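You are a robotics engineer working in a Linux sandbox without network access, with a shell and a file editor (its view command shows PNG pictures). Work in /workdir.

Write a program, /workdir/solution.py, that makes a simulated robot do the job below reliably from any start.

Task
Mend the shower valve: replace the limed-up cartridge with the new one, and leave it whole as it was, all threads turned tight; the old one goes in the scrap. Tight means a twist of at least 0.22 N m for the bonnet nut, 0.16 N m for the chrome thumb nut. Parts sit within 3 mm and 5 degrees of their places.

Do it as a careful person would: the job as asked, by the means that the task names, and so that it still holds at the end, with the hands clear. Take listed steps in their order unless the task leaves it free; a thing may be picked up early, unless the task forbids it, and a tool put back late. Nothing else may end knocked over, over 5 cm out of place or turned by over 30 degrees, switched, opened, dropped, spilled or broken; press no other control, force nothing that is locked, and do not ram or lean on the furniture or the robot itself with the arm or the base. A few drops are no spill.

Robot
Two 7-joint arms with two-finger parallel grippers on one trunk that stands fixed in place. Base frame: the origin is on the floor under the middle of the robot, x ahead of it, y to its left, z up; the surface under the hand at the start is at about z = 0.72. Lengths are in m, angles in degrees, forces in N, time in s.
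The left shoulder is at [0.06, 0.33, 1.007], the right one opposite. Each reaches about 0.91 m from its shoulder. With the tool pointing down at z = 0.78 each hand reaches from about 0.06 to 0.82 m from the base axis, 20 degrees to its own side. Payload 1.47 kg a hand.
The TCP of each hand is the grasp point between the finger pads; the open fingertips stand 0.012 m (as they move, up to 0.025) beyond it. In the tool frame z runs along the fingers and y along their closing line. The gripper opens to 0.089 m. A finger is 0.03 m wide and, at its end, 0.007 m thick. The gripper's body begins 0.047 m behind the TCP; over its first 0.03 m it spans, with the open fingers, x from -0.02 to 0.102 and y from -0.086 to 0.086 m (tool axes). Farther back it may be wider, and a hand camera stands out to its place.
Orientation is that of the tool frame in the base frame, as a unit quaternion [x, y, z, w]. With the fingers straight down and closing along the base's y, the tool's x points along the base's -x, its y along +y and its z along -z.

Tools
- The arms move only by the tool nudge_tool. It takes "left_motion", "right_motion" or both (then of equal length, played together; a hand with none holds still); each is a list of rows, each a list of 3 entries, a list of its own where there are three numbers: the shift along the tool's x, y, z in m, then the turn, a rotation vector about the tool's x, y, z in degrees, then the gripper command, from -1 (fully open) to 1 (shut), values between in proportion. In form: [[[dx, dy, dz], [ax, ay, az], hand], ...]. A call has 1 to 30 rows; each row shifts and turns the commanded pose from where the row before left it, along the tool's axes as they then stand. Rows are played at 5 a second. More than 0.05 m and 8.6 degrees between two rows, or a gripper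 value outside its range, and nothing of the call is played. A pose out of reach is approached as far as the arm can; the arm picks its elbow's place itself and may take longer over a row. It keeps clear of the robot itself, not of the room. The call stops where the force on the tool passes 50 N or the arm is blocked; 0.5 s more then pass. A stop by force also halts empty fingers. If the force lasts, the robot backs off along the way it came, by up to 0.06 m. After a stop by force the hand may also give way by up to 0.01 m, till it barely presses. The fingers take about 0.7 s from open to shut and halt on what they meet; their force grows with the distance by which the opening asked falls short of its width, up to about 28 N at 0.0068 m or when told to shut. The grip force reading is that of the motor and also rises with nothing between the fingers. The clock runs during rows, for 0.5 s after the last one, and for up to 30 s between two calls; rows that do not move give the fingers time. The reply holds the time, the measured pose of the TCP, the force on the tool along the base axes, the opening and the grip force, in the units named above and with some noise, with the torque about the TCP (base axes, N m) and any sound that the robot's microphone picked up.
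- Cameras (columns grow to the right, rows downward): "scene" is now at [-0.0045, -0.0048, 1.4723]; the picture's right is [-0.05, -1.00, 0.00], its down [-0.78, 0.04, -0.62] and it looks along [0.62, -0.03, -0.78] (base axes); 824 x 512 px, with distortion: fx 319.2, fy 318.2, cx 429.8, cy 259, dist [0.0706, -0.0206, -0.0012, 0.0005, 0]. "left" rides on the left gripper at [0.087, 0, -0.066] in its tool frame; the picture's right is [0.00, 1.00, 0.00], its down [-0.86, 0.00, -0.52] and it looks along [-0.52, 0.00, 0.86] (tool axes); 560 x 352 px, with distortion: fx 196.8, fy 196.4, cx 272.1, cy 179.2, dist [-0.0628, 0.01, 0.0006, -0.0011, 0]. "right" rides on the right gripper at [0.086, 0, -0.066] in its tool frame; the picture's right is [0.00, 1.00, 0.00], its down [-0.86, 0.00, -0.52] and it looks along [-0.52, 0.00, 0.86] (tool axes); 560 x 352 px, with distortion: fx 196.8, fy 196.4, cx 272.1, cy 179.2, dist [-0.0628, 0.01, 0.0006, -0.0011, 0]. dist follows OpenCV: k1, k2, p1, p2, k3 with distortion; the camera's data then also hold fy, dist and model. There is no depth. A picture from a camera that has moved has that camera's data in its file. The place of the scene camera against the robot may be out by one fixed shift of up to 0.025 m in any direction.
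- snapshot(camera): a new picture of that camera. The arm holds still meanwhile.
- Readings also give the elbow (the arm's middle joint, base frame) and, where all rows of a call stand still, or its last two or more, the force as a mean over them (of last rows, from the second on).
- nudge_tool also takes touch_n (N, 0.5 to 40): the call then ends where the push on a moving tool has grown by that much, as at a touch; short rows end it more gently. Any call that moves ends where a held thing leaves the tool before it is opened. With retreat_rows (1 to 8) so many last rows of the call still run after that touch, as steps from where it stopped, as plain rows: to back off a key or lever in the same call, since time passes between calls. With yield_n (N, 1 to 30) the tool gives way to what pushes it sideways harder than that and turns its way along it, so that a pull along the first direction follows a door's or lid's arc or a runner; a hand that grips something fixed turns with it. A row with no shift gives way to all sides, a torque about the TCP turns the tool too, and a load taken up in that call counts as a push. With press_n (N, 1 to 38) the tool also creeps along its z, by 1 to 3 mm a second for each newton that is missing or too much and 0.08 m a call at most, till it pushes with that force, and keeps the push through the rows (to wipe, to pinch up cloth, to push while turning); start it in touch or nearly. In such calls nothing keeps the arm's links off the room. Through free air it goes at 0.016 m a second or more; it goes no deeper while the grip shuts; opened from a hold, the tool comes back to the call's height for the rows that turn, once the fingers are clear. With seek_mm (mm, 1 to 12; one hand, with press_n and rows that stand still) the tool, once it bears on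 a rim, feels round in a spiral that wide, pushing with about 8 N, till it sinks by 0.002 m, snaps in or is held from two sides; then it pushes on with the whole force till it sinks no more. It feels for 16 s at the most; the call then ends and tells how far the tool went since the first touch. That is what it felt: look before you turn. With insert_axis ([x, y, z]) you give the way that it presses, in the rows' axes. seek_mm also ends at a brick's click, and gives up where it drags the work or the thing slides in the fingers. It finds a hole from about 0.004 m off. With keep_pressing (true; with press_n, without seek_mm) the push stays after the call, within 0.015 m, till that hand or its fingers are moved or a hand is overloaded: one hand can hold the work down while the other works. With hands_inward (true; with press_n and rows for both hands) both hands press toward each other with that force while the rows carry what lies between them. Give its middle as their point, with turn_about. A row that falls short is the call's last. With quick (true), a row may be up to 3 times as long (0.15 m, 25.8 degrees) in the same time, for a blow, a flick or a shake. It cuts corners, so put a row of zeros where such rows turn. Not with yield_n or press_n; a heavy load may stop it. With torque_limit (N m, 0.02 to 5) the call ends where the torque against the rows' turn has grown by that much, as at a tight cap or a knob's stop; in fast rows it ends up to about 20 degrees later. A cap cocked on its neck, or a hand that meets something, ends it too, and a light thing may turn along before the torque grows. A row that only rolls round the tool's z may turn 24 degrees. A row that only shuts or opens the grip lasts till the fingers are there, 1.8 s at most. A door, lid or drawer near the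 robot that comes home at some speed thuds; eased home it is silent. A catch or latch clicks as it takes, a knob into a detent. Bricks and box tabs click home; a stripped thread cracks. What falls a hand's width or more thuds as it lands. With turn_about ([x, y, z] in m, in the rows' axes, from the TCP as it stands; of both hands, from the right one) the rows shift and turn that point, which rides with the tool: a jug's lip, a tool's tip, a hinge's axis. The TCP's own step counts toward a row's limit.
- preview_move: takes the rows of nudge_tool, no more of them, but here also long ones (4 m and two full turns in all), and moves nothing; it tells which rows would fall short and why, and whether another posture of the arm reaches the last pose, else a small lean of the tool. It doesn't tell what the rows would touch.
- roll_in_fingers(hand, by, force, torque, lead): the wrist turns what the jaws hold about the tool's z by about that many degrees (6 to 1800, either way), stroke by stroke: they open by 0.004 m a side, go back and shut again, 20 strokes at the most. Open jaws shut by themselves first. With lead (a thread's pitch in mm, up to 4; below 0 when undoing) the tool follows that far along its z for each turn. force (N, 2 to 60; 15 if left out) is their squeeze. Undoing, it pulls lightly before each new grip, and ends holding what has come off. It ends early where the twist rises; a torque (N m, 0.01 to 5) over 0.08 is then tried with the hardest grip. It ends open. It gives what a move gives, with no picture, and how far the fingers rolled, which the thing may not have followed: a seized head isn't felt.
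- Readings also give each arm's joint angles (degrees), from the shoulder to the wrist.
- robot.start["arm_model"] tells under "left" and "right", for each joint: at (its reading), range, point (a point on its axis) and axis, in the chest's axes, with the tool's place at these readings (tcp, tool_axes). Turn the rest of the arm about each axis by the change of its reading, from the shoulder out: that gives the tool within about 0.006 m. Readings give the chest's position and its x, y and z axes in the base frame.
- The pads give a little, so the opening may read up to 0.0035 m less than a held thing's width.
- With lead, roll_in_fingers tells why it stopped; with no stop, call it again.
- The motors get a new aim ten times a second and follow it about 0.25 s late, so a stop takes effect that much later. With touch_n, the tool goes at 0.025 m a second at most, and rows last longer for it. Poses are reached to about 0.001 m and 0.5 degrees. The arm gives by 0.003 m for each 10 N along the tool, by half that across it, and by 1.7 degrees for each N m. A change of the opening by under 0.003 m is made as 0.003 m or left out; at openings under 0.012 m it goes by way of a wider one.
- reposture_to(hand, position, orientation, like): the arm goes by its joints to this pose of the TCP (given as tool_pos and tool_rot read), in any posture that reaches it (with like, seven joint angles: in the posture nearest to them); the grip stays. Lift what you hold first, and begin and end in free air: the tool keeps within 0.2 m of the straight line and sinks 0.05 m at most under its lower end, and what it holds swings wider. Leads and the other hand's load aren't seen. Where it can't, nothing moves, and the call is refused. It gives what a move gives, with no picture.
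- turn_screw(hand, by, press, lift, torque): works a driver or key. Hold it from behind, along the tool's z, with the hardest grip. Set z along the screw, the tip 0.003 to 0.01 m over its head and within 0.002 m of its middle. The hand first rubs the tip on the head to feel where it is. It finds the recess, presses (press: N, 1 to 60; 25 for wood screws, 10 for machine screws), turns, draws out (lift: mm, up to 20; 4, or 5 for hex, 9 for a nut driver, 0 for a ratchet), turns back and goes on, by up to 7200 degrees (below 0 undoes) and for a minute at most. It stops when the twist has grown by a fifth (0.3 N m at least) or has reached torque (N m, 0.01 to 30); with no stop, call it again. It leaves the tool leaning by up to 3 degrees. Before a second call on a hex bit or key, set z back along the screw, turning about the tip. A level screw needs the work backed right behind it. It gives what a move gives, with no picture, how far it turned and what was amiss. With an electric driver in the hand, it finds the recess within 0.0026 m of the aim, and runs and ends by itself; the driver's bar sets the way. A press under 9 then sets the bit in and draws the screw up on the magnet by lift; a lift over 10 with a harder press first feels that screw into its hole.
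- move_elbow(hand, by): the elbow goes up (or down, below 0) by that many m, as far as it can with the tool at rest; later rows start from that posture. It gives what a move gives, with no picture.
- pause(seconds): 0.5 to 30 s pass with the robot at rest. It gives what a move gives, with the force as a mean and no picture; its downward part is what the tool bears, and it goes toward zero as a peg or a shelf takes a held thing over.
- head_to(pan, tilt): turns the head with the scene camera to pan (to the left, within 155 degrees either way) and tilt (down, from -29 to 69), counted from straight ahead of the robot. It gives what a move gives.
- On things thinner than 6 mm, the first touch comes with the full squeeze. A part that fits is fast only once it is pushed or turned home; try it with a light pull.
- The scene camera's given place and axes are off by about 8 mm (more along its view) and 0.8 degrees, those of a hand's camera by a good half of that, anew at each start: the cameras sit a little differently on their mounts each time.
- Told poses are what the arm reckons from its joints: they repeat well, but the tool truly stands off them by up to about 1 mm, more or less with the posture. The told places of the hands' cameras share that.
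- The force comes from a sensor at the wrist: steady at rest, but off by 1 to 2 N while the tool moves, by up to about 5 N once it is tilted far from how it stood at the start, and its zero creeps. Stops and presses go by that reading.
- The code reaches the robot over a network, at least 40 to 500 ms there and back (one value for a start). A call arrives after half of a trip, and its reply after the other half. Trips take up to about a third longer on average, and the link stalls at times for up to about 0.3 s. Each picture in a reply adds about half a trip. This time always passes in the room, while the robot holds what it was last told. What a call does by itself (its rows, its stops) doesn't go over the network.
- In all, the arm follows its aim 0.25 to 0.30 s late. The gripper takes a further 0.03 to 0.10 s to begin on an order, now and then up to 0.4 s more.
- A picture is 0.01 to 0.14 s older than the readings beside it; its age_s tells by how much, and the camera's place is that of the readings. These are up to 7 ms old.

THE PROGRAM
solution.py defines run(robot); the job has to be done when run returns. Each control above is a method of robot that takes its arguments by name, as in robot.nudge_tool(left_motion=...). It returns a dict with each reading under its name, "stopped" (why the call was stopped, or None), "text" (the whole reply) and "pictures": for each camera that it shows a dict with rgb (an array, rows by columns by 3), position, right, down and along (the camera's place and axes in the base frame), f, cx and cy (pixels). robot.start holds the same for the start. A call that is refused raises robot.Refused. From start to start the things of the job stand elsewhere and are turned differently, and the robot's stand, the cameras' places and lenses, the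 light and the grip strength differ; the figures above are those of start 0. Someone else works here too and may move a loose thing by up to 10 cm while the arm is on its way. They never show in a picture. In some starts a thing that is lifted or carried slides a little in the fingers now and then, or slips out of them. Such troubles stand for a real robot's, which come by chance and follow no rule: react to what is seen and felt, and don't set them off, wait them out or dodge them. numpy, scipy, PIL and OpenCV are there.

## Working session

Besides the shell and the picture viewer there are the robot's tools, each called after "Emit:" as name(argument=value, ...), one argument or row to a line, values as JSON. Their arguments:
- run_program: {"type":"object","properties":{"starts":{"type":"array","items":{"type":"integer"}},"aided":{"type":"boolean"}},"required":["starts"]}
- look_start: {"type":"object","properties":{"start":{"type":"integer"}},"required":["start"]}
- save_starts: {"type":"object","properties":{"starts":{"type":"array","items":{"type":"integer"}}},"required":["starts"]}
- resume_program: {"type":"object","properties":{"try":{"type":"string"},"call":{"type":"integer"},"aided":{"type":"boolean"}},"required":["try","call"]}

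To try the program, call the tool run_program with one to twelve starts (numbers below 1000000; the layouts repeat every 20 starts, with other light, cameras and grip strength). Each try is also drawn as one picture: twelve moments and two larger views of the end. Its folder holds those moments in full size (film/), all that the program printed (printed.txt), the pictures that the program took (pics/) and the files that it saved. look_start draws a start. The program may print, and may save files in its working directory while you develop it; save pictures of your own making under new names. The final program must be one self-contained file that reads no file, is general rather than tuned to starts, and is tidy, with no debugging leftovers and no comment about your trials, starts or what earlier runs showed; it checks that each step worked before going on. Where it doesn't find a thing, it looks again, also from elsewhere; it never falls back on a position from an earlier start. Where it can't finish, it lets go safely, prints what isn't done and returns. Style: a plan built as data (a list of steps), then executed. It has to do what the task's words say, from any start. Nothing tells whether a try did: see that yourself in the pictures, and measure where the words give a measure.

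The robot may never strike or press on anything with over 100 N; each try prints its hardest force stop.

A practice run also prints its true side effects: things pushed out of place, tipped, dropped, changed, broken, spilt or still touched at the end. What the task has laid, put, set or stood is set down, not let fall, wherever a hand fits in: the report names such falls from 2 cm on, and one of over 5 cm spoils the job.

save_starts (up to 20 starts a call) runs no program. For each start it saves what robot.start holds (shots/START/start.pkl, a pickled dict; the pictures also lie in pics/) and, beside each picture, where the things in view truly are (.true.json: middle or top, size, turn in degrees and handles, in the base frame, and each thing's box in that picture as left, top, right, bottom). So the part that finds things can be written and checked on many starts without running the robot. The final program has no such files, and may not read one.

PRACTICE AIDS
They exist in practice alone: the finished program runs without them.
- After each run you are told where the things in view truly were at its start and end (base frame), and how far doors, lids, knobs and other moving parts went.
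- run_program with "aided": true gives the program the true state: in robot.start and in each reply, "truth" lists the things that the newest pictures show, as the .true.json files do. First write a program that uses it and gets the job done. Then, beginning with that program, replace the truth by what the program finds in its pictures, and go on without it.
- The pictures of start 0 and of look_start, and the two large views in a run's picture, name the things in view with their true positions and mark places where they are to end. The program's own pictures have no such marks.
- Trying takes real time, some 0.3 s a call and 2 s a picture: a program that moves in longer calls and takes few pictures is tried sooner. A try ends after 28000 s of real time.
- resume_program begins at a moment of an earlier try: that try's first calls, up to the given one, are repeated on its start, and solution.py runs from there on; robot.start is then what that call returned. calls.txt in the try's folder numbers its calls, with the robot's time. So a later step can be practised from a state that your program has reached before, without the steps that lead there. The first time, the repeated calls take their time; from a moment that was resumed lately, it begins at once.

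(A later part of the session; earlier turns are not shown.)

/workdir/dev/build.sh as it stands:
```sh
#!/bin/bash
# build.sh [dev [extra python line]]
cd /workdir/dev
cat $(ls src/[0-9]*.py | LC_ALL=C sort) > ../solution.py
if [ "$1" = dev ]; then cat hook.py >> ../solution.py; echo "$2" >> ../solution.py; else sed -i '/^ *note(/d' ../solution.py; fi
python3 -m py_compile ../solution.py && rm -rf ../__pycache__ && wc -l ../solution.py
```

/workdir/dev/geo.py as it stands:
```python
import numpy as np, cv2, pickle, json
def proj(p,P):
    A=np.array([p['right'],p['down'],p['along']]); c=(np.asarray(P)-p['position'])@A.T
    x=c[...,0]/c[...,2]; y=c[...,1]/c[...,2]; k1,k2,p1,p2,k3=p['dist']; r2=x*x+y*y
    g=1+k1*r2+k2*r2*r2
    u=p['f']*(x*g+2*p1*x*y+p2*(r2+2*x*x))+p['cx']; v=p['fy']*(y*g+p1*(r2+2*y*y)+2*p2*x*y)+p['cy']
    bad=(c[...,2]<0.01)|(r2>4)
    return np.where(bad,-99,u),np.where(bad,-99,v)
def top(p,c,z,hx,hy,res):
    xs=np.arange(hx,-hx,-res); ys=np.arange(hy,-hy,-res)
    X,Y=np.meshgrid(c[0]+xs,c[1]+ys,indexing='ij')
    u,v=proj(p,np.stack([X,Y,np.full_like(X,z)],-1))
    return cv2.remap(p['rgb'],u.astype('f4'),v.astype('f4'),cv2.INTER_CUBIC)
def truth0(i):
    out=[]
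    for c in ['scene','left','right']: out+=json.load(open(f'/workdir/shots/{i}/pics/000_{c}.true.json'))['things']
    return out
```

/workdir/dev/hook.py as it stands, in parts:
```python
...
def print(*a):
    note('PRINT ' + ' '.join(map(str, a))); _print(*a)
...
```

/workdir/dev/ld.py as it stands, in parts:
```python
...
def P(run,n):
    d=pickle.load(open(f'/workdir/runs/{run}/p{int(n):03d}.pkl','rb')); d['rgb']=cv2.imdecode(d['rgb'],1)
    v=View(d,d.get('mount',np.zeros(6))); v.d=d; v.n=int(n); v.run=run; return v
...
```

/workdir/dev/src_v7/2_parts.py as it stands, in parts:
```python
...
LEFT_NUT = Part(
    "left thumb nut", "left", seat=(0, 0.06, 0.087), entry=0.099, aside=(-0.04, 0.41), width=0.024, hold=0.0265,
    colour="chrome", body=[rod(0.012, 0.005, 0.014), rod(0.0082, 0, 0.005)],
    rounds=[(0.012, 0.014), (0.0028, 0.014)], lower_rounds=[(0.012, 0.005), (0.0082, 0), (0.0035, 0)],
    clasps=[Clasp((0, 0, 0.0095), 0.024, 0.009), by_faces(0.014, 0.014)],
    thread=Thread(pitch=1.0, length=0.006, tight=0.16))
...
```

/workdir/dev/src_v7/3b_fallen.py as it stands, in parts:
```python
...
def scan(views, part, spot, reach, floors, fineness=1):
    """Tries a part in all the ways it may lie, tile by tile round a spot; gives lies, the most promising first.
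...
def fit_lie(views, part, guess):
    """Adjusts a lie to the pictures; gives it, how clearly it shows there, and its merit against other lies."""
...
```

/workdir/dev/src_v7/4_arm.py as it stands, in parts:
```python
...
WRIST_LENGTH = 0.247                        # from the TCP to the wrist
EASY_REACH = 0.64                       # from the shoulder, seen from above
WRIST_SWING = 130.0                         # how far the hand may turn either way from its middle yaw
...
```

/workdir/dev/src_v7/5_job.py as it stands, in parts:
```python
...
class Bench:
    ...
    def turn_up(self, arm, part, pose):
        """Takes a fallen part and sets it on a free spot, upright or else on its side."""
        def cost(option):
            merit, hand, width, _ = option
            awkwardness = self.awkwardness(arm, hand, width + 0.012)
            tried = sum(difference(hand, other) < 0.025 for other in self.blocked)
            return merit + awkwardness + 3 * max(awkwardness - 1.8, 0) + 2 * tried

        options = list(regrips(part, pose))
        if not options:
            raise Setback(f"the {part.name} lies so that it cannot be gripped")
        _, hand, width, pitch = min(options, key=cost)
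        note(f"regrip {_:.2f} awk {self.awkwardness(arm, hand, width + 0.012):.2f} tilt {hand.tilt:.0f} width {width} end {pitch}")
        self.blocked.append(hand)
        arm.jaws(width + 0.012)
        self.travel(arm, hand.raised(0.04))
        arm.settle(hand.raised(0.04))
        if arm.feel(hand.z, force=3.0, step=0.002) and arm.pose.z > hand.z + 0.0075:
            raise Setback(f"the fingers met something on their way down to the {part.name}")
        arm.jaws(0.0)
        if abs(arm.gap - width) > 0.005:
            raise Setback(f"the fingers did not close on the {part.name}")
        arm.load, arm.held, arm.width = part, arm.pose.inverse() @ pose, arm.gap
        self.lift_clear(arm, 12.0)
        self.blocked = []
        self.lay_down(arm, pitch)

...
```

View /workdir/pics/a.png

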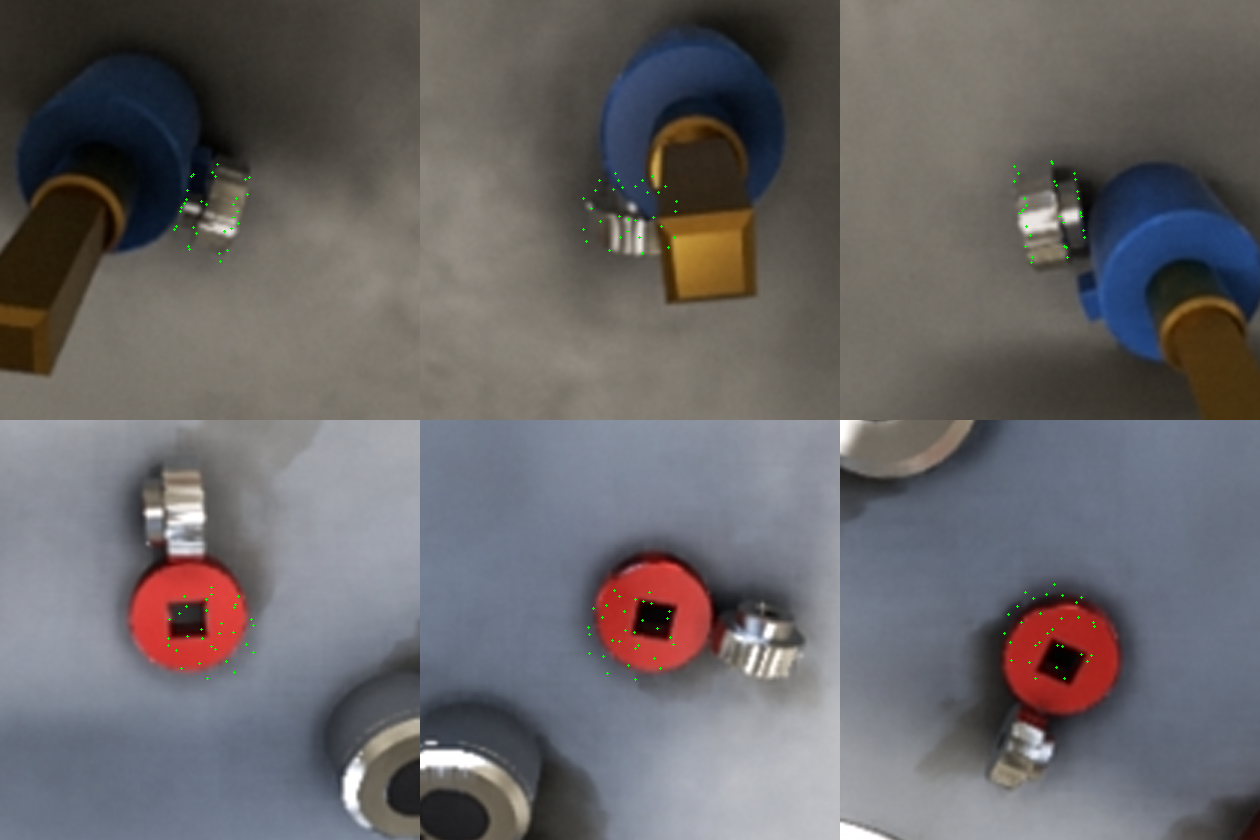

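```bash
cd /workdir/dev; cat > t_q.py <<'E'
from ld import *
for run,ns,spot in (('040_start85',(855,857,859),[0.498,0.4,0.72]),('040_start96',(682,684,686),[0.577,-0.245,0.72])):
    V=[P(run,n) for n in ns]; part=LEFT_NUT; fl=lambda p:[0.72]
    lies=scan(V,part,np.array(spot),0.024,fl)
    for l in lies[:12]:
        f=fit_lie(V,part,l); print(l.round(3),f[0].round(3),round(f[1],2),round(f[2],1))
E
python3 t_q.py; cat t_f6.py | head -50; nproc
```

```text
[  0.501   0.37    0.728 327.273 160.      0.   ] [  0.501   0.371   0.728 336.202 160.85    0.   ] 0.25 2.6
[ 0.501  0.37   0.732 65.455 20.     0.   ] [ 0.502  0.371  0.732 65.438 12.629 -0.   ] 0.33 2.6
[ 0.495  0.37   0.732  0.    90.     0.   ] [ 0.496  0.37   0.732 -4.146 89.788  0.   ] 0.29 8.5
[  0.499   0.37    0.733 192.857  70.      0.   ] [  0.499   0.369   0.732 190.878  71.383   0.   ] 0.29 0.3
[  0.497   0.378   0.733  90.    110.      0.   ] [  0.497   0.378   0.732  96.811 116.586   0.   ] 0.29 5.4
[  0.505   0.405   0.732 229.091  20.      0.   ] [  0.506   0.403   0.732 229.743  17.178   0.   ] 0.28 1.2
[ 0.499  0.37   0.733 34.286 45.     0.   ] [ 0.499  0.37   0.733 35.763 44.259 -0.   ] 0.31 5.5
[0.501 0.37  0.729 0.    0.    0.   ] [ 0.502  0.371  0.73   6.552 -0.     0.   ] 0.32 5.2
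[  0.501   0.37    0.724   0.    180.      0.   ] [  0.5     0.372   0.725   1.608 180.     -0.   ] 0.28 7.5
[  0.499   0.37    0.732 274.286 135.      0.   ] [  0.498   0.37    0.731 274.916 135.47    0.   ] 0.27 4.0
[  0.489   0.397   0.732 205.714 135.      0.   ] [  0.491   0.398   0.732 210.879 146.418   0.   ] 0.11 -2.1
[0.507 0.401 0.729 0.    0.    0.   ] [ 0.506  0.402  0.729  0.877 -0.     0.   ] 0.15 5.1
[ 5.78000e-01 -2.32000e-01  7.33000e-01  2.57143e+02  4.50000e+01
  0.00000e+00] [ 5.76000e-01 -2.32000e-01  7.33000e-01  2.62527e+02  5.10850e+01
 -0.00000e+00] 0.18 1.0
[  0.578  -0.232   0.732 180.     90.      0.   ] [  0.579  -0.232   0.731 179.837  90.25    0.   ] 0.33 7.3
[  0.572  -0.26    0.733 137.143  45.      0.   ] [  0.571  -0.26    0.733 138.048  37.477  -0.   ] 0.2 -3.0
[ 0.572 -0.258  0.732  0.    90.     0.   ] [ 0.572 -0.257  0.732 -2.93  82.149 -0.   ] 0.21 -3.5
[  0.57   -0.26    0.724   0.    180.      0.   ] [  0.568  -0.26    0.725   5.154 180.     -0.   ] 0.19 -0.1
[  0.574  -0.234   0.733   0.    110.      0.   ] [  0.575  -0.236   0.733   2.443 110.346  -0.   ] 0.17 1.6
[ 5.72000e-01 -2.62000e-01  7.33000e-01  2.82857e+02  7.00000e+01
  0.00000e+00] [ 5.72000e-01 -2.63000e-01  7.33000e-01  2.82808e+02  7.52470e+01
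 -0.00000e+00] 0.24 -4.5
[ 5.76000e-01 -2.34000e-01  7.32000e-01  2.94545e+02  2.00000e+01
  0.00000e+00] [ 5.76000e-01 -2.33000e-01  7.32000e-01  2.88427e+02  2.62770e+01
  0.00000e+00] 0.15 -1.8
[ 5.72000e-01 -2.60000e-01  7.28000e-01  2.94545e+02  1.60000e+02
  0.00000e+00] [ 5.72000e-01 -2.59000e-01  7.29000e-01  2.89945e+02  1.80000e+02
  0.00000e+00] 0.2 1.0
[ 0.578 -0.236  0.733 77.143 70.     0.   ] [ 0.579 -0.236  0.733 77.232 69.725  0.   ] 0.17 -0.1
[  0.578  -0.232   0.732 188.571 135.      0.   ] [  0.577  -0.231   0.731 189.009 128.612  -0.   ] 0.17 -1.0
[ 5.72e-01 -2.60e-01  7.33e-01  2.70e+02  1.10e+02  0.00e+00] [ 5.74000e-01 -2.59000e-01  7.33000e-01  2.72382e+02  1.11022e+02
  0.00000e+00] 0.13 -3.4
from t_f5 import *
def dims(name,tilt,init):
    part=BY[name]
    for run,t,b,a in CASES:
        if t['name']!=name or t['tilt']!=tilt: continue
        V=[P(run,n) for n in a+b]; z=V[0].d['table']; c=np.array(t['centre'])
        if run.endswith('2') and 'bonnet' in name: V=[V[0]]+V[3:]
        if part is HANDLE: 
            F=scan(V,part,np.array([c[0],c[1],z]),0.04,lambda p:[z]); c=fit_lie(V,part,F[0][1])[0][:3]
        def lay(p):
            o=np.vstack([circle(p[2+2*k],z+p[3+2*k],p[:2],spacing=p[2+2*k]/8) for k,(r,_) in enumerate(init)]); return [(v,o) for v in V]
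        g=[c[0],c[1]]+[x for r in init for x in r]
        f,seen=fit_edges(lay,g,[0.002,0.002]+[0.001]*(2*len(init)),(2,1.5,1.5,1))
        print(name,run[-1],(f[2:]*1000).round(1),round(seen,2))
dims('chrome thumb nut',180,[(0.012,0.009),(0.0078,0.014),(0.0033,0.014)])
dims('chrome thumb nut',0,[(0.012,0.014),(0.0028,0.014)])
dims('bonnet nut',180,[(0.0262,0.029),(0.022,0.029),(0.010,0.002)])
dims('shower handle',180,[(0.022,0.030)])
2
```

```bash
cd /workdir/dev; python3 - <<'E'
import re
p='src/5_job.py'; s=open(p).read()
s=s.replace("if abs(arm.gap - width) > 0.005:","if abs(arm.gap - width) > 0.004:"); open(p,'w').write(s)
p='src/4_arm.py'; s=open(p).read()
s=s.replace("EASY_REACH = 0.64                       #","EASY_REACH = 0.64                           #"); open(p,'w').write(s)
E
grep -n 'arm.gap - width' src/5_job.py; ./build.sh; cd /workdir; grep -n 'note(\|truth\|open(\|pickle' solution.py; awk 'length>120{print FILENAME": "FNR}' solution.py
python3 - <<'E'
import ast,re,collections
s=open('/workdir/solution.py').read(); t=ast.parse(s)
names=[n.name for n in ast.walk(t) if isinstance(n,(ast.FunctionDef,ast.ClassDef))]+[x.id for n in t.body if isinstance(n,ast.Assign) for x in n.targets if isinstance(x,ast.Name)]
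for n in names:
    if len(re.findall(r'\b'+n+r'\b',s))<2: print('unused',n)
E
python3 -m pyflakes solution.py 2>&1 | head; grep -n '#' solution.py | grep -v -- '-----' | cut -c1-150; grep -n -B3 -A2 -- '^# -----' solution.py | cut -c1-80 | head -60
```

```text
644:        if abs(arm.gap - width) > 0.004:
1771 ../solution.py
unused __matmul__
python3.13: No module named pyflakes
17:TABLE_HEIGHT = 0.72     # roughly; each hand feels for the exact height
200:    pitch: float    # mm
201:    length: float   # from where it catches to where it is home
202:    tight: float    # the twist asked for, N m
223:    seat: tuple                 # its place in the valve's frame
224:    entry: float                # the height of its underside where it first meets the valve
225:    aside: tuple                # where it is best put down, in the valve's frame
226:    width: float                # across the grip
227:    hold: float                 # the height of the TCP in the grip
229:    body: list                  # rods, the main one first
230:    rounds: list                # radius and height of circular edges, the top face's outer one first
231:    lower_rounds: list          # those that show when it has fallen over
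233:    tilts: tuple = (0, 20, 45, 70, 90, 110, 135, 160, 180)      # at which it may come to rest
234:    spins: tuple = (0,)                                         # about its own axis, where that matters
235:    marks: list = field(default_factory=list)                   # edges that show how it is turned
236:    top: list = None            # edges that show between the fingers, if not all of these do
237:    period: float = 360.0       # the turn after which it looks the same
238:    grips: tuple = ALL_ROUND    # the hand's yaws against it at which the jaws meet its flats
271:ARC_RADIUS = 0.0615     # of the red and blue arcs on the face plate, 45 degrees to either side of x
272:FACE_HEIGHT = 0.087     # of that face over the table
342:TABLE_REACH = (-0.17, 0.45, 0.62)       # from the valve: toward the robot, away from it, to either side
800:TOOL_AXES = np.diag([-1.0, 1.0, -1.0])      # of the tool's frame in the hand's, and the other way round
801:CAMERA_OFFSET = 0.087                       # of the camera from the TCP, seen from above
803:PITCHES = (-28.0, 68.0)                     # between which the hand clears the table, its camera rising
804:WRIST_LENGTH = 0.247                        # from the TCP to the wrist
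805:EASY_REACH = 0.64                           # from the shoulder, seen from above
806:WRIST_SWING = 130.0                         # how far the hand may turn either way from its middle yaw
879:        self.mount = np.zeros(6)        # of its camera, see View
880:        self.valve = None               # as this arm reckons it
881:        self.load = None                # the part it holds
882:        self.held = None                # that part's pose in the hand's frame
883:        self.width = 0.0                # and its width between the jaws
885:        self.posture = None             # its joint angles when first withdrawn
1022:        self.working = None             # the arm that is over the table
1023:        self.overview = None            # the head camera's picture of how it all began
1026:        self.clutter = np.zeros((0, 4))     # the leaflet, and spots that turned out not to be free
1027:        self.fitted = set(AS_FOUND)     # the parts on the valve
1028:        self.loose = {}                 # the poses of the parts that stand about
1029:        self.lost = None                # a part whose pose is no longer known, and its last one
1030:        self.blocked = []               # hand poses in which gripping it has failed
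1031:        self.covered = []               # lost parts that have to wait till the face plate is off
1067:        most = max(170 / max(abs(turn), 170), 0.5)      # of the turn, on one leg of the way
1122:        elif arm.reading("joint angles")[5] * arm.posture[5] < 0:      # the wrist has flipped over
30-    """The job cannot go on."""
31-
32-
33:# ---------------------------------------------------------------- geometry
34-
35-def turn_z(degrees):
--
190-    return edges, showing
191-
192-
193:# ---------------------------------------------------------------- the valve
194-
195-ALL_ROUND = tuple(range(0, 360, 15))
--
345-TRAY_CORNERS = [(x * TRAY_SIZE[0], y * TRAY_SIZE[1], 0.025) for x, y in ((.5
346-TRAY_BODY = ([(TRAY_CORNERS[k - 1], TRAY_CORNERS[k], 0.005) for k in range(4
347-             + [rod(0.035, 0, TRAY_FLOOR, x, y) for x in (-0.022, 0.022) for
348:# ---------------------------------------------------------------- pictures
349-
350-class View:
--
644-    return shifted([0, fit[1] * (fit[1] < -0.0012), fit[2] * (abs(fit[2]) > 
645-
646-
647:# ---------------------------------------------------------------- parts tha
648-
649-def find_changes(before, after, valve, known, cell=0.003):
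--
795-            chosen.append(lie)
796-    return chosen
797-
798:# ---------------------------------------------------------------- an arm
799-
800-TOOL_AXES = np.diag([-1.0, 1.0, -1.0])      # of the tool's frame in the han
--
1011-        return abs(float(rolled.group(1))) if rolled else 0.0, why.group(1)
1012-
1013-
1014:# ---------------------------------------------------------------- the work
1015-
1016-class Bench:
--
1711-                self.back_off()
1712-
1713-
1714:# ---------------------------------------------------------------- the plan
1715-
1716-MEASURE = [
```

```bash
cd /workdir/dev; cat src/3a_pictures.py; df -h /workdir | tail -1
```

```text
# ---------------------------------------------------------------- pictures

class View:
    """A picture with its camera; mount is the camera's small offset from its told place."""

    def __init__(self, picture, mount=np.zeros(6)):
        self.picture = picture
        self.rgb = cv2.GaussianBlur(np.asarray(picture["rgb"], np.float32), (0, 0), 0.6)
        self.slopes = [cv2.Scharr(self.rgb, -1, 1 - k, k) / 32 for k in (0, 1)]
        self.told = np.array([picture[k] for k in ("right", "down", "along")], float)
        self.set_mount(mount)

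    def set_mount(self, mount):
        self.position = np.array(self.picture["position"]) + mount[:3] @ self.told
        self.axes = Rot.from_rotvec(mount[3:]).as_matrix() @ self.told

    def project(self, points):
        p = self.picture
        local = (points - self.position) @ self.axes.T
        depth = np.maximum(local[..., 2], 1e-3)
        x, y = local[..., 0] / depth, local[..., 1] / depth
        k1, k2, p1, p2, k3 = p.get("dist", np.zeros(5))
        r2 = x * x + y * y
        gain = 1 + r2 * (k1 + r2 * (k2 + r2 * k3))
        u = p["f"] * (x * gain + 2 * p1 * x * y + p2 * (r2 + 2 * x * x)) + p["cx"]
        v = p.get("fy", p["f"]) * (y * gain + p1 * (r2 + 2 * y * y) + 2 * p2 * x * y) + p["cy"]
        return np.where((r2 < 3.5)[..., None], np.stack([u, v], axis=-1), -1000.0)

    def shows(self, pixels, margin=3):
        height, width = self.rgb.shape[:2]
        return np.all((pixels > margin) & (pixels < [width - 1 - margin, height - 1 - margin]), axis=-1)

    def plan(self, centre, z, reach, cell):
        """The picture laid out on a level plane: colours, where they are known, and their places."""
        steps = np.arange(-round(reach / cell), round(reach / cell) + 1) * cell
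        x, y = np.meshgrid(centre[0] + steps, centre[1] + steps)
        places = np.stack([x, y, np.full_like(x, z)], axis=-1)
        pixels = self.project(places)
        return sample(self.rgb, pixels), self.shows(pixels), places

    def probe(self, outline, steps):
        """The picture's slopes across and along an outline, so many pixels to its side."""
        pixels = self.project(outline[:, :3])
        along = self.project(outline[:, :3] + 1e-4 * outline[:, 3:]) - pixels
        along /= np.linalg.norm(along, axis=1, keepdims=True) + 1e-9
        normal = along[:, ::-1] * [-1, 1]
        probes = pixels[:, None] + steps[None, :, None] * normal[:, None]
        slope = np.stack([sample(s, probes) for s in self.slopes], axis=-1)
        across, askew = (np.linalg.norm(np.einsum("nsck,nk->nsc", slope, d), axis=-1) for d in (normal, along))
        return pixels, normal, across, askew

    def match(self, outline):
        """How well an outline lies on edges, from -1 to 1."""
        pixels, _, across, askew = self.probe(outline, np.zeros(1))
        match = (across ** 2 - askew ** 2) / (across ** 2 + askew ** 2 + 40)
        return float(np.mean(match[:, 0] * self.shows(pixels)))

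    def edges(self, outline, reach):
        """For each point of an outline: the nearest clear edge, its normal and its strength."""
        steps = np.arange(-reach - 0.5, reach + 0.75, 0.5)
        pixels, normal, across, askew = self.probe(outline, steps)
        before, here, after = across[:, :-2], across[:, 1:-1], across[:, 2:]
        clear = np.maximum(here - askew[:, 1:-1], 0) * ((here >= before) & (here > after))
        best = np.argmax(np.sqrt(clear) * np.exp(-0.5 * (steps[1:-1] / reach) ** 2), axis=1)
        before, here, after, clear = (a[np.arange(len(best)), best] for a in (before, here, after, clear))
        shift = steps[1:-1][best] + 0.25 * (after - before) / np.maximum(2 * here - before - after, 1e-6)
        strength = np.clip((clear - 1.0) / 5.0, 0, 1) * self.shows(pixels)
        shift = np.where(strength > 0, shift, 0.0)
        return pixels + shift[:, None] * normal, normal, strength


def sample(image, pixels):
    pixels = pixels.astype(np.float32)
    return cv2.remap(image, pixels[..., 0], pixels[..., 1], cv2.INTER_CUBIC, borderMode=cv2.BORDER_REPLICATE)


def fit_edges(lay_out, guess, spread, reaches=(3, 2, 1.5, 1), begin=None):
    """Adjusts parameters until the outlines lie on the pictures' edges.

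    lay_out(parameters) gives (view, outline) pairs; spread is how far each parameter may be
    from the guess. Returns the parameters and the share of the outlines that was seen."""
    guess, spread = np.array(guess, float), np.array(spread, float)
    scaled = np.zeros(len(guess)) if begin is None else (begin - guess) / spread

    def misses(x):
        pairs = zip(lay_out(guess + spread * x), found)
        return np.concatenate([np.sum((view.project(outline[:, :3]) - edge) * normal, axis=1)
                               for (view, outline), (edge, normal, _) in pairs])

    for reach in reaches:
        found = [view.edges(outline, reach) for view, outline in lay_out(guess + spread * scaled)]
        strength = np.concatenate([f[2] for f in found])
        for _ in range(4):
            miss = misses(scaled)
            slope = np.stack([(misses(scaled + 0.01 * e) - miss) / 0.01 for e in np.eye(len(guess))], axis=1)
            weight = strength / (1 + (miss / (0.35 * reach)) ** 2) * (np.abs(slope).max(axis=1) < 1e3)
            scaled -= np.linalg.solve(slope.T @ (slope * weight[:, None]) + np.eye(len(guess)),
                                      slope.T @ (miss * weight) + scaled)
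    return guess + spread * scaled, float(np.mean(strength * (np.abs(misses(scaled)) < 0.8)))


def tint(rgb, colour):
    """How strongly each pixel is red, blue or brass, from 0 to 1."""
    r, g, b = np.moveaxis(rgb, -1, 0)
    excess = {"red": r - 1.25 * np.maximum(g, b), "blue": b - 1.2 * r - 0.3 * np.maximum(g - b, 0),
              "brass": np.minimum(r, 1.4 * g) - 1.3 * b}[colour]
    return np.clip(excess / (rgb.max(axis=-1) + 15) / 0.2 - 0.3, 0, 1).astype(np.float32)


def coloured(rgb, part):
    """How well each pixel suits a part's colour, from 0 to 1."""
    foreign = {"chrome": ("red", "blue", "brass"), "mottled": ("red", "blue")}.get(part.colour)
    return 1 - np.max([tint(rgb, colour) for colour in foreign], axis=0) if foreign else tint(rgb, part.colour)


def polar(reach, cell):
    """The distance and bearing of each cell of a square grid from its middle."""
    steps = np.arange(-round(reach / cell), round(reach / cell) + 1) * cell
    x, y = np.meshgrid(steps, steps)
    return np.hypot(x, y), np.degrees(np.arctan2(y, x))


def correlate(image, kernel):
    return cv2.filter2D(image.astype(np.float32), -1, kernel.astype(np.float32), borderType=cv2.BORDER_CONSTANT)


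def find_arcs(view, near, z, reach, cell=0.002):
    """Finds the face plate by its red and blue arcs; gives the pose of its face, or None."""
    rgb, known, places = view.plan(near, z, reach + 0.07, cell)
    tints = {side: tint(rgb, colour) * known for side, colour in ((1, "red"), (-1, "blue"))}
    radius, angle = polar(0.08, cell)
    radial = np.abs(radius - ARC_RADIUS)
    best, best_score = None, 0.3
    for yaw in range(0, 360, 4):
        score = 1.0
        for side, marks in tints.items():
            around = np.abs(wrap(angle - yaw - side * 45))
            arc = (radial < 0.004) & (around < 22)
            rim = (radial < 0.015) & (around < 34) & ~((radial < 0.008) & (around < 27))
            score = score * np.sqrt(np.maximum(correlate(marks, arc / arc.sum() - rim / rim.sum()), 0))
        at = np.unravel_index(np.argmax(score), score.shape)
        if score[at] > best_score:
            best, best_score = Pose(places[at], yaw), score[at]
    return best


def fit_valve(views, guess, table=None):
    """The valve's pose and a camera's mounting, from (view, rough pose of the plate's face) pairs.

    The pictures alone tell the table's height only roughly; give it once it has been felt."""
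    arcs = np.array([ARC_RADIUS * heading(45 * side) for side in (1, -1)])
    plate = np.vstack(PLATE.marks + [circle(0.0814, 0.003, spacing=0.006)])
    outline = np.vstack([placed(plate, Pose(PLATE.seat)), placed(circle(*HANDLE.rounds[1]), Pose(HANDLE.seat))])
    sightings = [(view, View(view.picture).project(face.point(arcs))) for view, face in views if face]
    if len(sightings) < 3:
        raise Setback("the face plate's marks were not seen")
    start = np.array([*guess.position, guess.yaw, 0, 0, 0, 0, 0, 0])
    spread = np.array([0.03, 0.03, 0.004, 3.0, 0.004, 0.004, 0.006, 0.007, 0.007, 0.007])

    def valve_at(p):
        for view, _ in views:
            view.set_mount(p[4:])
        return Pose(p[:3], p[3])

    def misses(x):
        points = valve_at(start + spread * x).point(arcs + (0, 0, FACE_HEIGHT))
        return np.concatenate([x] + [(view.project(points) - pixels).ravel() / 2 for view, pixels in sightings])

    def lay_out(p):
        edges = placed(outline, valve_at(p))
        return [(view, edges) for view, _ in views]

    rough = start + spread * least_squares(misses, np.zeros(10), loss="soft_l1").x
    fit, seen = max((fit_edges(lay_out, start, spread, reaches, rough) for reaches in
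                     ((8, 6, 4, 4, 3, 2, 1.5, 1), (4, 4, 3, 3, 2, 1.5, 1))), key=lambda result: result[1])
    if table:
        start[2], spread[2] = table, 0.0002
        fit, seen = fit_edges(lay_out, start, spread, (2, 2, 1.5, 1), fit)
    note(f"valve seen {seen:.2f}")
    if seen < 0.6:
        raise Setback("the face plate's edges were not clear")
    return valve_at(fit), fit[4:]


def patches(mask, places):
    """The places covered by each connected patch of a plan, the largest first."""
    count, labels, stats, _ = cv2.connectedComponentsWithStats(mask.astype(np.uint8))
    order = sorted(range(1, count), key=lambda k: -stats[k, cv2.CC_STAT_AREA])
    return [places[labels == k] for k in order[:8]]


def find_tray(view, near, table, reach):
    """Finds the red scrap tray; gives its pose, or None, and whether all of it shows."""
    rgb, known, places = view.plan(near, table + 0.015, reach, 0.003)
    red = ((tint(rgb, "red") > 0.5) & known).astype(np.uint8)
    for patch in patches(cv2.morphologyEx(red, cv2.MORPH_OPEN, np.ones((3, 3))), places):
        middle, size, yaw = cv2.minAreaRect(patch[:, :2].astype(np.float32))
        if len(patch) * 0.003 ** 2 > 0.2 * np.prod(TRAY_SIZE):
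            whole = np.abs(np.sort(size) - TRAY_SIZE).max() < 0.025
            return Pose([*middle, table], yaw + 90 * (size[0] > size[1])), whole
    return None, False


def find_blue(view, valve, reach):
    """Roughly where the blue cartridge stands clear of the valve, or None."""
    rgb, known, places = view.plan(valve.position, valve.z + 0.025, reach, 0.003)
    for patch in patches((tint(rgb, "blue") > 0.6) & known, places):
        if 0.0006 < len(patch) * 0.003 ** 2 < 0.004:
            return Pose(patch.mean(axis=0)).at_height(valve.z)
    return None


def find_leaflet(view, valve):
    """The white leaflet that leans back behind the valve, as a set of cylinders."""
    cell = 0.005
    rgb, known, places = view.plan(valve.position, valve.z, 0.6, cell)
    local = valve.inverse().point(places)
    light = rgb.min(axis=-1)
    bare = np.median(light[known & (np.abs(local[..., 0]) < 0.1)])
    sight = (PLATE.seat[2] + PLATE.height) / (view.position[2] - places[..., 2:])
    off_plate = np.linalg.norm((places + sight * (view.position - places) - valve.position)[..., :2], axis=-1) > 0.095
    white = (light > 1.35 * bare) & known & off_plate & (local[..., 0] > 0.08) & (np.abs(local[..., 1]) < 0.45)
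    white = cv2.morphologyEx(white.astype(np.uint8), cv2.MORPH_CLOSE, np.ones((3, 3)))
    found = patches(white, places)
    if not found or len(found[0]) * cell ** 2 < 0.01:
        return np.zeros((0, 4))
    hull = cv2.convexHull(found[0][:, :2].astype(np.float32))
    grid = places[::4, ::4].reshape(-1, 3)
    inside = grid[[cv2.pointPolygonTest(hull, (float(x), float(y)), False) >= 0 for x, y, _ in grid]]
    return np.array([(x, y, z + min(0.27, 0.04 + 3 * (x - inside[inside[:, 1] == y, 0].min())), 0.015)
                     for x, y, z in inside])


def likely_places(view, part, near, floor, reach):
    """The places where a picture shows an upright part's circles and colour, the best first."""
    cell, score = 0.0008, 0.0
    for radius, z in reversed(part.rounds):
        rgb, known, places = view.plan(near, floor + z, reach + part.radius, cell)
        dx, dy = (cv2.Scharr(rgb, -1, 1 - k, k) / 32 for k in (0, 1))
        xx, yy, xy = (np.mean(a * b, axis=-1) for a, b in ((dx, dx), (dy, dy), (dx, dy)))
        weight = known / (xx + yy + 2.0 ** 2)
        distance, angle = polar(radius + 0.003, cell)
        edge = np.exp(-0.5 * ((distance - radius) / 0.0006) ** 2)
        edge /= edge.sum() * len(part.rounds)
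        score += (correlate(weight * (xx - yy), edge * np.cos(np.radians(2 * angle)))
                  + correlate(weight * 2 * xy, edge * np.sin(np.radians(2 * angle))))
    face = (distance > 0.55 * radius) & (distance < 0.92 * radius)
    score *= correlate(coloured(rgb, part), face / face.sum())
    peaks = (score == cv2.dilate(score, np.ones((9, 9)))) & (score > 0.2)
    peaks &= np.abs(places[..., :2] - near[:2]).max(axis=-1) <= reach
    order = np.argsort(-score[peaks])[:4]
    return [(Pose([x, y, floor]), float(s)) for (x, y, _), s in zip(places[peaks][order], score[peaks][order])]


def fit_upright(view, outline, pose, spread=(0.002, 0.002, 3.0)):
    """Shifts and turns an outline on its level till it fits; gives its pose and the share seen."""
    def at(p):
        return Pose([p[0], p[1], pose.z], p[2])

    fit, seen = fit_edges(lambda p: [(view, placed(outline, at(p)))], [*pose.position[:2], pose.yaw], spread)
    return at(fit), seen


def recognise(view, part, last, reach, taken=()):
    """The pose of a part that stands upright within reach of its last pose, or None."""
    best, best_score = None, 0.25
    for pose, score in likely_places(view, part, last.position, last.z, reach):
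        if any(apart(pose.position, position) < radius for position, radius in taken):
            continue
        if part.marks:
            marks = np.vstack(part.marks)
            yaws = last.yaw + np.arange(-part.period / 2, part.period / 2, 3.0)
            pose = pose.turned(max(yaws, key=lambda yaw: view.match(placed(marks, pose.turned(yaw)))))
        pose, seen = fit_upright(view, part.outline, pose)
        if score * seen > best_score:
            best, best_score = pose, score * seen
    return best


def find_in_hand(view, part, hand, held):
    """A held part's pose in the hand's frame, given that it may have slid down since; or None."""
    outline = np.vstack(part.top) if part.top else part.outline

    def shifted(p):
        tipped = Pose([held.position[0], p[0], p[1] - part.hold], rotation=turn_y(p[2]))
        return tipped @ Pose(yaw=held.yaw)

    def laid(p):
        return placed(outline, hand @ shifted(p))

    deepest = part.height - part.hold + fingertips(part.width)
    guess = max(([y, z, 0] for y in (-0.001, 0, 0.001) for z in np.arange(0.002, -deepest, -0.0005)),
                key=lambda p: view.match(laid(p)))
    spread = (0.001, 0.001, 2.0 if part is HANDLE else 0.01)
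    fit, seen = fit_edges(lambda p: [(view, laid(p))], guess, spread, (2, 1.5, 1))
    note(f"in hand {fit.round(4)} seen {seen:.2f}")
    if seen < 0.3:
        return None
    return shifted([0, fit[1] * (fit[1] < -0.0012), fit[2] * (abs(fit[2]) > 1.7)])
/dev/vda        252G  8.8G   73G  11% /
```

```bash
cd /workdir/dev; python3 - <<'E'
import glob
fs=sorted(glob.glob('src/[0-9]*.py'))
for i,f in enumerate(fs):
    s=open(f).read().strip('\n')+'\n'
    open(f,'w').write(('\n\n' if i else '')+s)
E
./build.sh; grep -n -B3 -- '^# -----' ../solution.py | cut -c1-60; cp ../solution.py final_041.py; rm -rf src_v7; cp -r src src_v7; tail -5 ../solution.py
```

```text
1774 ../solution.py
30-    """The job cannot go on."""
31-
32-
33:# -------------------------------------------------------
--
190-    return edges, showing
191-
192-
193:# ------------------------------------------------------
--
347-             + [rod(0.035, 0, TRAY_FLOOR, x, y) for x in
348-
349-
350:# ------------------------------------------------------
--
646-    return shifted([0, fit[1] * (fit[1] < -0.0012), fit[
647-
648-
649:# ------------------------------------------------------
--
798-    return chosen
799-
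800-
801:# ------------------------------------------------------
--
1014-        return abs(float(rolled.group(1))) if rolled el
1015-
1016-
1017:# -----------------------------------------------------
--
1714-                self.back_off()
1715-
1716-
1717:# -----------------------------------------------------
        except Trouble as trouble:
            bench.give_up()
            print(f"Stopped: {trouble}. Not done: {'; '.join(words for words, *_ in steps)}.")
            return
    print("The valve is mended.")
```

Emit:
run_program(
  starts=[212,213,214,215,216,217,218,219,220,221,222,223],
)

```text
start 212: the program ran to its end; ended at 1643 s after 385 calls; force stops 0; side effects: none; picture: runs/041_start212/film.png
truly, at the start (base frame, m): new cartridge middle [0.54, -0.183, 0.77], turned 29.0 degrees; face plate middle [0.475, 0.0, 0.814], turned -90.0 degrees; shower handle middle [0.455, 0.0, 0.85], turned -90.0 degrees; chrome thumb nut middle [0.475, 0.06, 0.814], turned -90.0 degrees; chrome thumb nut middle [0.475, -0.06, 0.814], turned -90.0 degrees; scrap top [0.635, 0.36, 0.724], turned -90.0 degrees; scrap tray middle [0.635, 0.36, 0.735], turned -90.0 degrees
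truly, at the end (base frame, m): face plate middle [0.475, 0.0, 0.814], turned -90.0 degrees; shower handle middle [0.455, -0.001, 0.85], turned -90.0 degrees; chrome thumb nut middle [0.475, 0.06, 0.814], turned -39.0 degrees; chrome thumb nut middle [0.475, -0.06, 0.814], turned 47.0 degrees; limed-up cartridge middle [0.635, 0.357, 0.774], turned 60.0 degrees; scrap top [0.635, 0.36, 0.724], turned -90.0 degrees; scrap tray middle [0.635, 0.36, 0.735], turned -90.0 degrees
The valve is mended.

start 213: the program ran to its end; ended at 1519 s after 376 calls; force stops 0; side effects: none; picture: runs/041_start213/film.png
truly, at the start (base frame, m): new cartridge middle [0.505, -0.249, 0.77], turned 100.0 degrees; face plate middle [0.425, 0.0, 0.814], turned -90.0 degrees; shower handle middle [0.405, 0.0, 0.85], turned -90.0 degrees; chrome thumb nut middle [0.425, 0.06, 0.814], turned -90.0 degrees; chrome thumb nut middle [0.425, -0.06, 0.814], turned -90.0 degrees; scrap top [0.585, 0.36, 0.724], turned -90.0 degrees
truly, at the end (base frame, m): face plate middle [0.425, -0.001, 0.814], turned -90.0 degrees; shower handle middle [0.406, 0.0, 0.85], turned -90.0 degrees; chrome thumb nut middle [0.425, 0.06, 0.814], turned -33.0 degrees; chrome thumb nut middle [0.425, -0.06, 0.814], turned -2.0 degrees; limed-up cartridge middle [0.586, 0.357, 0.774], turned 60.0 degrees; scrap top [0.585, 0.36, 0.724], turned -90.0 degrees; scrap tray middle [0.585, 0.36, 0.735], turned -90.0 degrees
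The valve is mended.

start 214: the program ran to its end; ended at 1548 s after 389 calls; force stops 0; side effects: none; picture: runs/041_start214/film.png
truly, at the start (base frame, m): new cartridge middle [0.491, -0.178, 0.77], turned 11.0 degrees; face plate middle [0.575, 0.0, 0.814], turned -90.0 degrees; shower handle middle [0.555, 0.0, 0.85], turned -90.0 degrees; chrome thumb nut middle [0.575, 0.06, 0.814], turned -90.0 degrees; chrome thumb nut middle [0.575, -0.06, 0.814], turned -90.0 degrees; scrap top [0.735, 0.36, 0.724], turned -90.0 degrees
truly, at the end (base frame, m): face plate middle [0.575, 0.0, 0.814], turned -90.0 degrees; shower handle middle [0.555, 0.0, 0.85], turned -90.0 degrees; chrome thumb nut middle [0.575, 0.06, 0.814], turned -9.0 degrees; chrome thumb nut middle [0.575, -0.06, 0.814], turned 60.0 degrees; limed-up cartridge middle [0.735, 0.357, 0.774], turned 60.0 degrees; scrap top [0.735, 0.36, 0.724], turned -90.0 degrees
The valve is mended.

start 215: the program ran to its end; ended at 1582 s after 375 calls; force stops 0; side effects: none; picture: runs/041_start215/film.png
truly, at the start (base frame, m): new cartridge middle [0.496, -0.22, 0.77], turned -170.0 degrees; face plate middle [0.475, 0.05, 0.814], turned -90.0 degrees; stop ring middle [0.475, 0.05, 0.83], turned -90.0 degrees; shower handle middle [0.455, 0.05, 0.85], turned -90.0 degrees; chrome thumb nut middle [0.475, 0.11, 0.814], turned -90.0 degrees; chrome thumb nut middle [0.475, -0.01, 0.814], turned -90.0 degrees; scrap top [0.635, 0.41, 0.724], turned -90.0 degrees; scrap tray middle [0.635, 0.41, 0.735], turned -90.0 degrees
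truly, at the end (base frame, m): face plate middle [0.475, 0.05, 0.814], turned -90.0 degrees; shower handle middle [0.455, 0.05, 0.85], turned -91.0 degrees; chrome thumb nut middle [0.475, 0.11, 0.814], turned -109.0 degrees; chrome thumb nut middle [0.475, -0.01, 0.814], turned -128.0 degrees; limed-up cartridge middle [0.637, 0.406, 0.774], turned 60.0 degrees; scrap top [0.635, 0.41, 0.724], turned -90.0 degrees; scrap tray middle [0.635, 0.41, 0.735], turned -90.0 degrees
screw on the right thumb nut: the fingers did not close on the right thumb nut
The valve is mended.

start 216: the program ran to its end; ended at 1547 s after 397 calls; force stops 0; side effects: none; picture: runs/041_start216/film.png
truly, at the start (base frame, m): new cartridge middle [0.602, -0.245, 0.77], turned -75.0 degrees; face plate middle [0.475, 0.0, 0.814], turned -90.0 degrees; shower handle middle [0.455, 0.0, 0.85], turned -90.0 degrees; chrome thumb nut middle [0.475, 0.06, 0.814], turned -90.0 degrees; chrome thumb nut middle [0.475, -0.06, 0.814], turned -90.0 degrees; scrap top [0.635, 0.36, 0.724], turned -90.0 degrees; scrap tray middle [0.635, 0.36, 0.735], turned -90.0 degrees
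truly, at the end (base frame, m): face plate middle [0.475, 0.0, 0.814], turned -90.0 degrees; shower handle middle [0.455, 0.0, 0.85], turned -90.0 degrees; chrome thumb nut middle [0.475, 0.06, 0.814], turned -11.0 degrees; chrome thumb nut middle [0.475, -0.06, 0.814], turned -118.0 degrees; limed-up cartridge middle [0.637, 0.357, 0.774], turned 60.0 degrees; scrap top [0.635, 0.36, 0.724], turned -90.0 degrees; scrap tray middle [0.635, 0.36, 0.735], turned -90.0 degrees
screw on the right thumb nut: the fingers did not close on the right thumb nut
The valve is mended.

start 217: the program ran to its end; ended at 1569 s after 386 calls; force stops 0; side effects: none; picture: runs/041_start217/film.png
truly, at the start (base frame, m): new cartridge middle [0.629, -0.412, 0.77], turned -142.0 degrees; face plate middle [0.525, 0.0, 0.814], turned -90.0 degrees; shower handle middle [0.505, 0.0, 0.85], turned -90.0 degrees; chrome thumb nut middle [0.525, 0.06, 0.814], turned -90.0 degrees; chrome thumb nut middle [0.525, -0.06, 0.814], turned -90.0 degrees; scrap top [0.685, 0.36, 0.724], turned -90.0 degrees
truly, at the end (base frame, m): face plate middle [0.526, -0.001, 0.814], turned -90.0 degrees; shower handle middle [0.506, 0.0, 0.85], turned -91.0 degrees; chrome thumb nut middle [0.525, 0.06, 0.814], turned 50.0 degrees; chrome thumb nut middle [0.525, -0.06, 0.814], turned -74.0 degrees; limed-up cartridge middle [0.688, 0.357, 0.774], turned 60.0 degrees; scrap top [0.685, 0.36, 0.724], turned -90.0 degrees
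The valve is mended.

start 218: the program ran to its end; ended at 1919 s after 483 calls; force stops 0; side effects: none; picture: runs/041_start218/film.png
truly, at the start (base frame, m): new cartridge middle [0.583, -0.334, 0.77], turned -138.0 degrees; face plate middle [0.475, -0.05, 0.814], turned -90.0 degrees; shower handle middle [0.455, -0.05, 0.85], turned -90.0 degrees; chrome thumb nut middle [0.475, 0.01, 0.814], turned -90.0 degrees; chrome thumb nut middle [0.475, -0.11, 0.814], turned -90.0 degrees; scrap top [0.635, 0.31, 0.724], turned -90.0 degrees
truly, at the end (base frame, m): face plate middle [0.476, -0.05, 0.814], turned -90.0 degrees; shower handle middle [0.455, -0.051, 0.85], turned -91.0 degrees; chrome thumb nut middle [0.475, 0.01, 0.814], turned -15.0 degrees; chrome thumb nut middle [0.475, -0.11, 0.814], turned 28.0 degrees; limed-up cartridge middle [0.637, 0.306, 0.774], turned 60.0 degrees; scrap top [0.635, 0.31, 0.724], turned -90.0 degrees
fit the new cartridge: the new cartridge slipped out of the fingers
screw on the right thumb nut: the right thumb nut slipped out of the fingers
The valve is mended.

start 219: the program ran to its end; ended at 1792 s after 423 calls; force stops 0; side effects: none; picture: runs/041_start219/film.png
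truly, at the start (base frame, m): new cartridge middle [0.54, -0.177, 0.77], turned -157.0 degrees; face plate middle [0.425, 0.05, 0.814], turned -90.0 degrees; stop ring middle [0.425, 0.05, 0.83], turned -90.0 degrees; shower handle middle [0.405, 0.05, 0.85], turned -90.0 degrees; chrome thumb nut middle [0.425, 0.11, 0.814], turned -90.0 degrees; chrome thumb nut middle [0.425, -0.01, 0.814], turned -90.0 degrees; scrap top [0.585, 0.41, 0.724], turned -90.0 degrees; scrap tray middle [0.585, 0.41, 0.735], turned -90.0 degrees; shower valve leaflet middle [0.819, 0.158, 0.853], turned -86.0 degrees
truly, at the end (base frame, m): face plate middle [0.425, 0.05, 0.814], turned -90.0 degrees; shower handle middle [0.405, 0.05, 0.85], turned -90.0 degrees; chrome thumb nut middle [0.425, 0.11, 0.814], turned 22.0 degrees; chrome thumb nut middle [0.425, -0.01, 0.814], turned -67.0 degrees; limed-up cartridge middle [0.586, 0.405, 0.774], turned 60.0 degrees; scrap top [0.585, 0.41, 0.724], turned -90.0 degrees; scrap tray middle [0.585, 0.41, 0.735], turned -90.0 degrees
The valve is mended.

start 220: the program ran to its end; ended at 1546 s after 373 calls; force stops 0; side effects: none; picture: runs/041_start220/film.png
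truly, at the start (base frame, m): new cartridge middle [0.526, -0.301, 0.77], turned -111.0 degrees; face plate middle [0.525, -0.05, 0.814], turned -90.0 degrees; shower handle middle [0.505, -0.05, 0.85], turned -90.0 degrees; chrome thumb nut middle [0.525, 0.01, 0.814], turned -90.0 degrees; chrome thumb nut middle [0.525, -0.11, 0.814], turned -90.0 degrees; scrap top [0.685, 0.31, 0.724], turned -90.0 degrees
truly, at the end (base frame, m): face plate middle [0.525, -0.049, 0.814], turned -90.0 degrees; shower handle middle [0.505, -0.05, 0.85], turned -90.0 degrees; chrome thumb nut middle [0.525, 0.01, 0.814], turned -120.0 degrees; chrome thumb nut middle [0.525, -0.11, 0.814], turned 3.0 degrees; limed-up cartridge middle [0.688, 0.307, 0.774], turned 60.0 degrees; scrap top [0.685, 0.31, 0.724], turned -90.0 degrees
The valve is mended.

start 221: the program ran to its end; ended at 2394 s after 449 calls; force stops 0; side effects: none; picture: runs/041_start221/film.png
truly, at the start (base frame, m): new cartridge middle [0.62, -0.126, 0.77], turned 96.0 degrees; face plate middle [0.575, 0.05, 0.814], turned -90.0 degrees; stop ring middle [0.575, 0.05, 0.83], turned -90.0 degrees; shower handle middle [0.555, 0.05, 0.85], turned -90.0 degrees; chrome thumb nut middle [0.575, 0.11, 0.814], turned -90.0 degrees; chrome thumb nut middle [0.575, -0.01, 0.814], turned -90.0 degrees; scrap top [0.735, 0.41, 0.724], turned -90.0 degrees; scrap tray middle [0.735, 0.41, 0.735], turned -90.0 degrees
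truly, at the end (base frame, m): face plate middle [0.575, 0.05, 0.814], turned -90.0 degrees; shower handle middle [0.556, 0.049, 0.85], turned -90.0 degrees; chrome thumb nut middle [0.575, 0.11, 0.814], turned -109.0 degrees; chrome thumb nut middle [0.575, -0.01, 0.814], turned 48.0 degrees; limed-up cartridge middle [0.735, 0.407, 0.774], turned 60.0 degrees; scrap top [0.735, 0.41, 0.724], turned -90.0 degrees
undo the bonnet nut: the bonnet nut did not come off its thread
undo the bonnet nut: the bonnet nut did not come off its thread
The valve is mended.

start 222: the program ran to its end; ended at 1522 s after 368 calls; force stops 0; side effects: none; picture: runs/041_start222/film.png
truly, at the start (base frame, m): new cartridge middle [0.513, -0.296, 0.77], turned 123.0 degrees; face plate middle [0.575, -0.1, 0.814], turned -90.0 degrees; stop ring middle [0.575, -0.1, 0.83], turned -90.0 degrees; shower handle middle [0.555, -0.1, 0.85], turned -90.0 degrees; chrome thumb nut middle [0.575, -0.04, 0.814], turned -90.0 degrees; chrome thumb nut middle [0.575, -0.16, 0.814], turned -90.0 degrees; scrap top [0.735, 0.26, 0.724], turned -90.0 degrees; scrap tray middle [0.735, 0.26, 0.735], turned -90.0 degrees
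truly, at the end (base frame, m): face plate middle [0.576, -0.1, 0.814], turned -90.0 degrees; shower handle middle [0.556, -0.1, 0.85], turned -90.0 degrees; chrome thumb nut middle [0.575, -0.04, 0.814], turned 40.0 degrees; chrome thumb nut middle [0.575, -0.16, 0.814], turned 79.0 degrees; limed-up cartridge middle [0.737, 0.257, 0.774], turned 60.0 degrees; scrap top [0.735, 0.26, 0.724], turned -90.0 degrees
The valve is mended.

start 223: the program ran to its end; ended at 1700 s after 377 calls; force stops 0; side effects: none; picture: runs/041_start223/film.png
truly, at the start (base frame, m): new cartridge middle [0.738, -0.179, 0.77], turned -118.0 degrees; face plate middle [0.575, -0.05, 0.814], turned -90.0 degrees; stop ring middle [0.575, -0.05, 0.83], turned -90.0 degrees; shower handle middle [0.555, -0.05, 0.85], turned -90.0 degrees; chrome thumb nut middle [0.575, 0.01, 0.814], turned -90.0 degrees; chrome thumb nut middle [0.575, -0.11, 0.814], turned -90.0 degrees; scrap top [0.735, 0.31, 0.724], turned -90.0 degrees
truly, at the end (base frame, m): face plate middle [0.575, -0.051, 0.814], turned -90.0 degrees; shower handle middle [0.556, -0.051, 0.85], turned -91.0 degrees; chrome thumb nut middle [0.575, 0.01, 0.814], turned 44.0 degrees; chrome thumb nut middle [0.575, -0.11, 0.814], turned -68.0 degrees; limed-up cartridge middle [0.733, 0.308, 0.774], turned 60.0 degrees; scrap top [0.735, 0.31, 0.724], turned -90.0 degrees
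The valve is mended.
```

```bash
cd /workdir; cmp solution.py dev/final_041.py && echo same; ls runs/041_start221 runs/041_start221/film; ls runs/041_start221/pics | wc -l; head -5 runs/041_start221/calls.txt | cut -c1-300; grep -n 'roll_in' runs/041_start221/calls.txt | cut -c1-260
```

```text
same
runs/041_start221:
calls.txt
film
film.png
pics
printed.txt
solution.py

runs/041_start221/film:
00_0s.png
01_33s.png
02_57s.png
03_103s.png
04_134s.png
05_354s.png
06_576s.png
07_945s.png
08_1233s.png
09_1760s.png
10_2088s.png
11_2394s.png
64
1 3.9 s nudge_tool
2 5.6 s move_elbow
3 9.6 s nudge_tool
4 11.2 s move_elbow
5 12.6 s head_to
67:67 227.7 s roll_in_fingers
70:70 303.1 s roll_in_fingers
73:73 336.3 s roll_in_fingers
90:90 453.0 s roll_in_fingers
93:93 529.1 s roll_in_fingers
96:96 575.8 s roll_in_fingers
128:128 729.6 s roll_in_fingers
131:131 807.4 s roll_in_fingers
134:134 872.6 s roll_in_fingers
137:137 945.2 s roll_in_fingers
147:147 1027.5 s roll_in_fingers
150:150 1099.5 s roll_in_fingers
153:153 1167.5 s roll_in_fingers
156:156 1233.3 s roll_in_fingers
161:161 1300.5 s roll_in_fingers
172:172 1390.6 s roll_in_fingers
175:175 1456.7 s roll_in_fingers
179:179 1505.8 s roll_in_fingers
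246:246 1750.7 s roll_in_fingers
303:303 1919.3 s roll_in_fingers
306:306 1982.4 s roll_in_fingers
312:312 2021.5 s roll_in_fingers
382:382 2189.0 s roll_in_fingers
385:385 2253.1 s roll_in_fingers
388:388 2279.8 s roll_in_fingers
```

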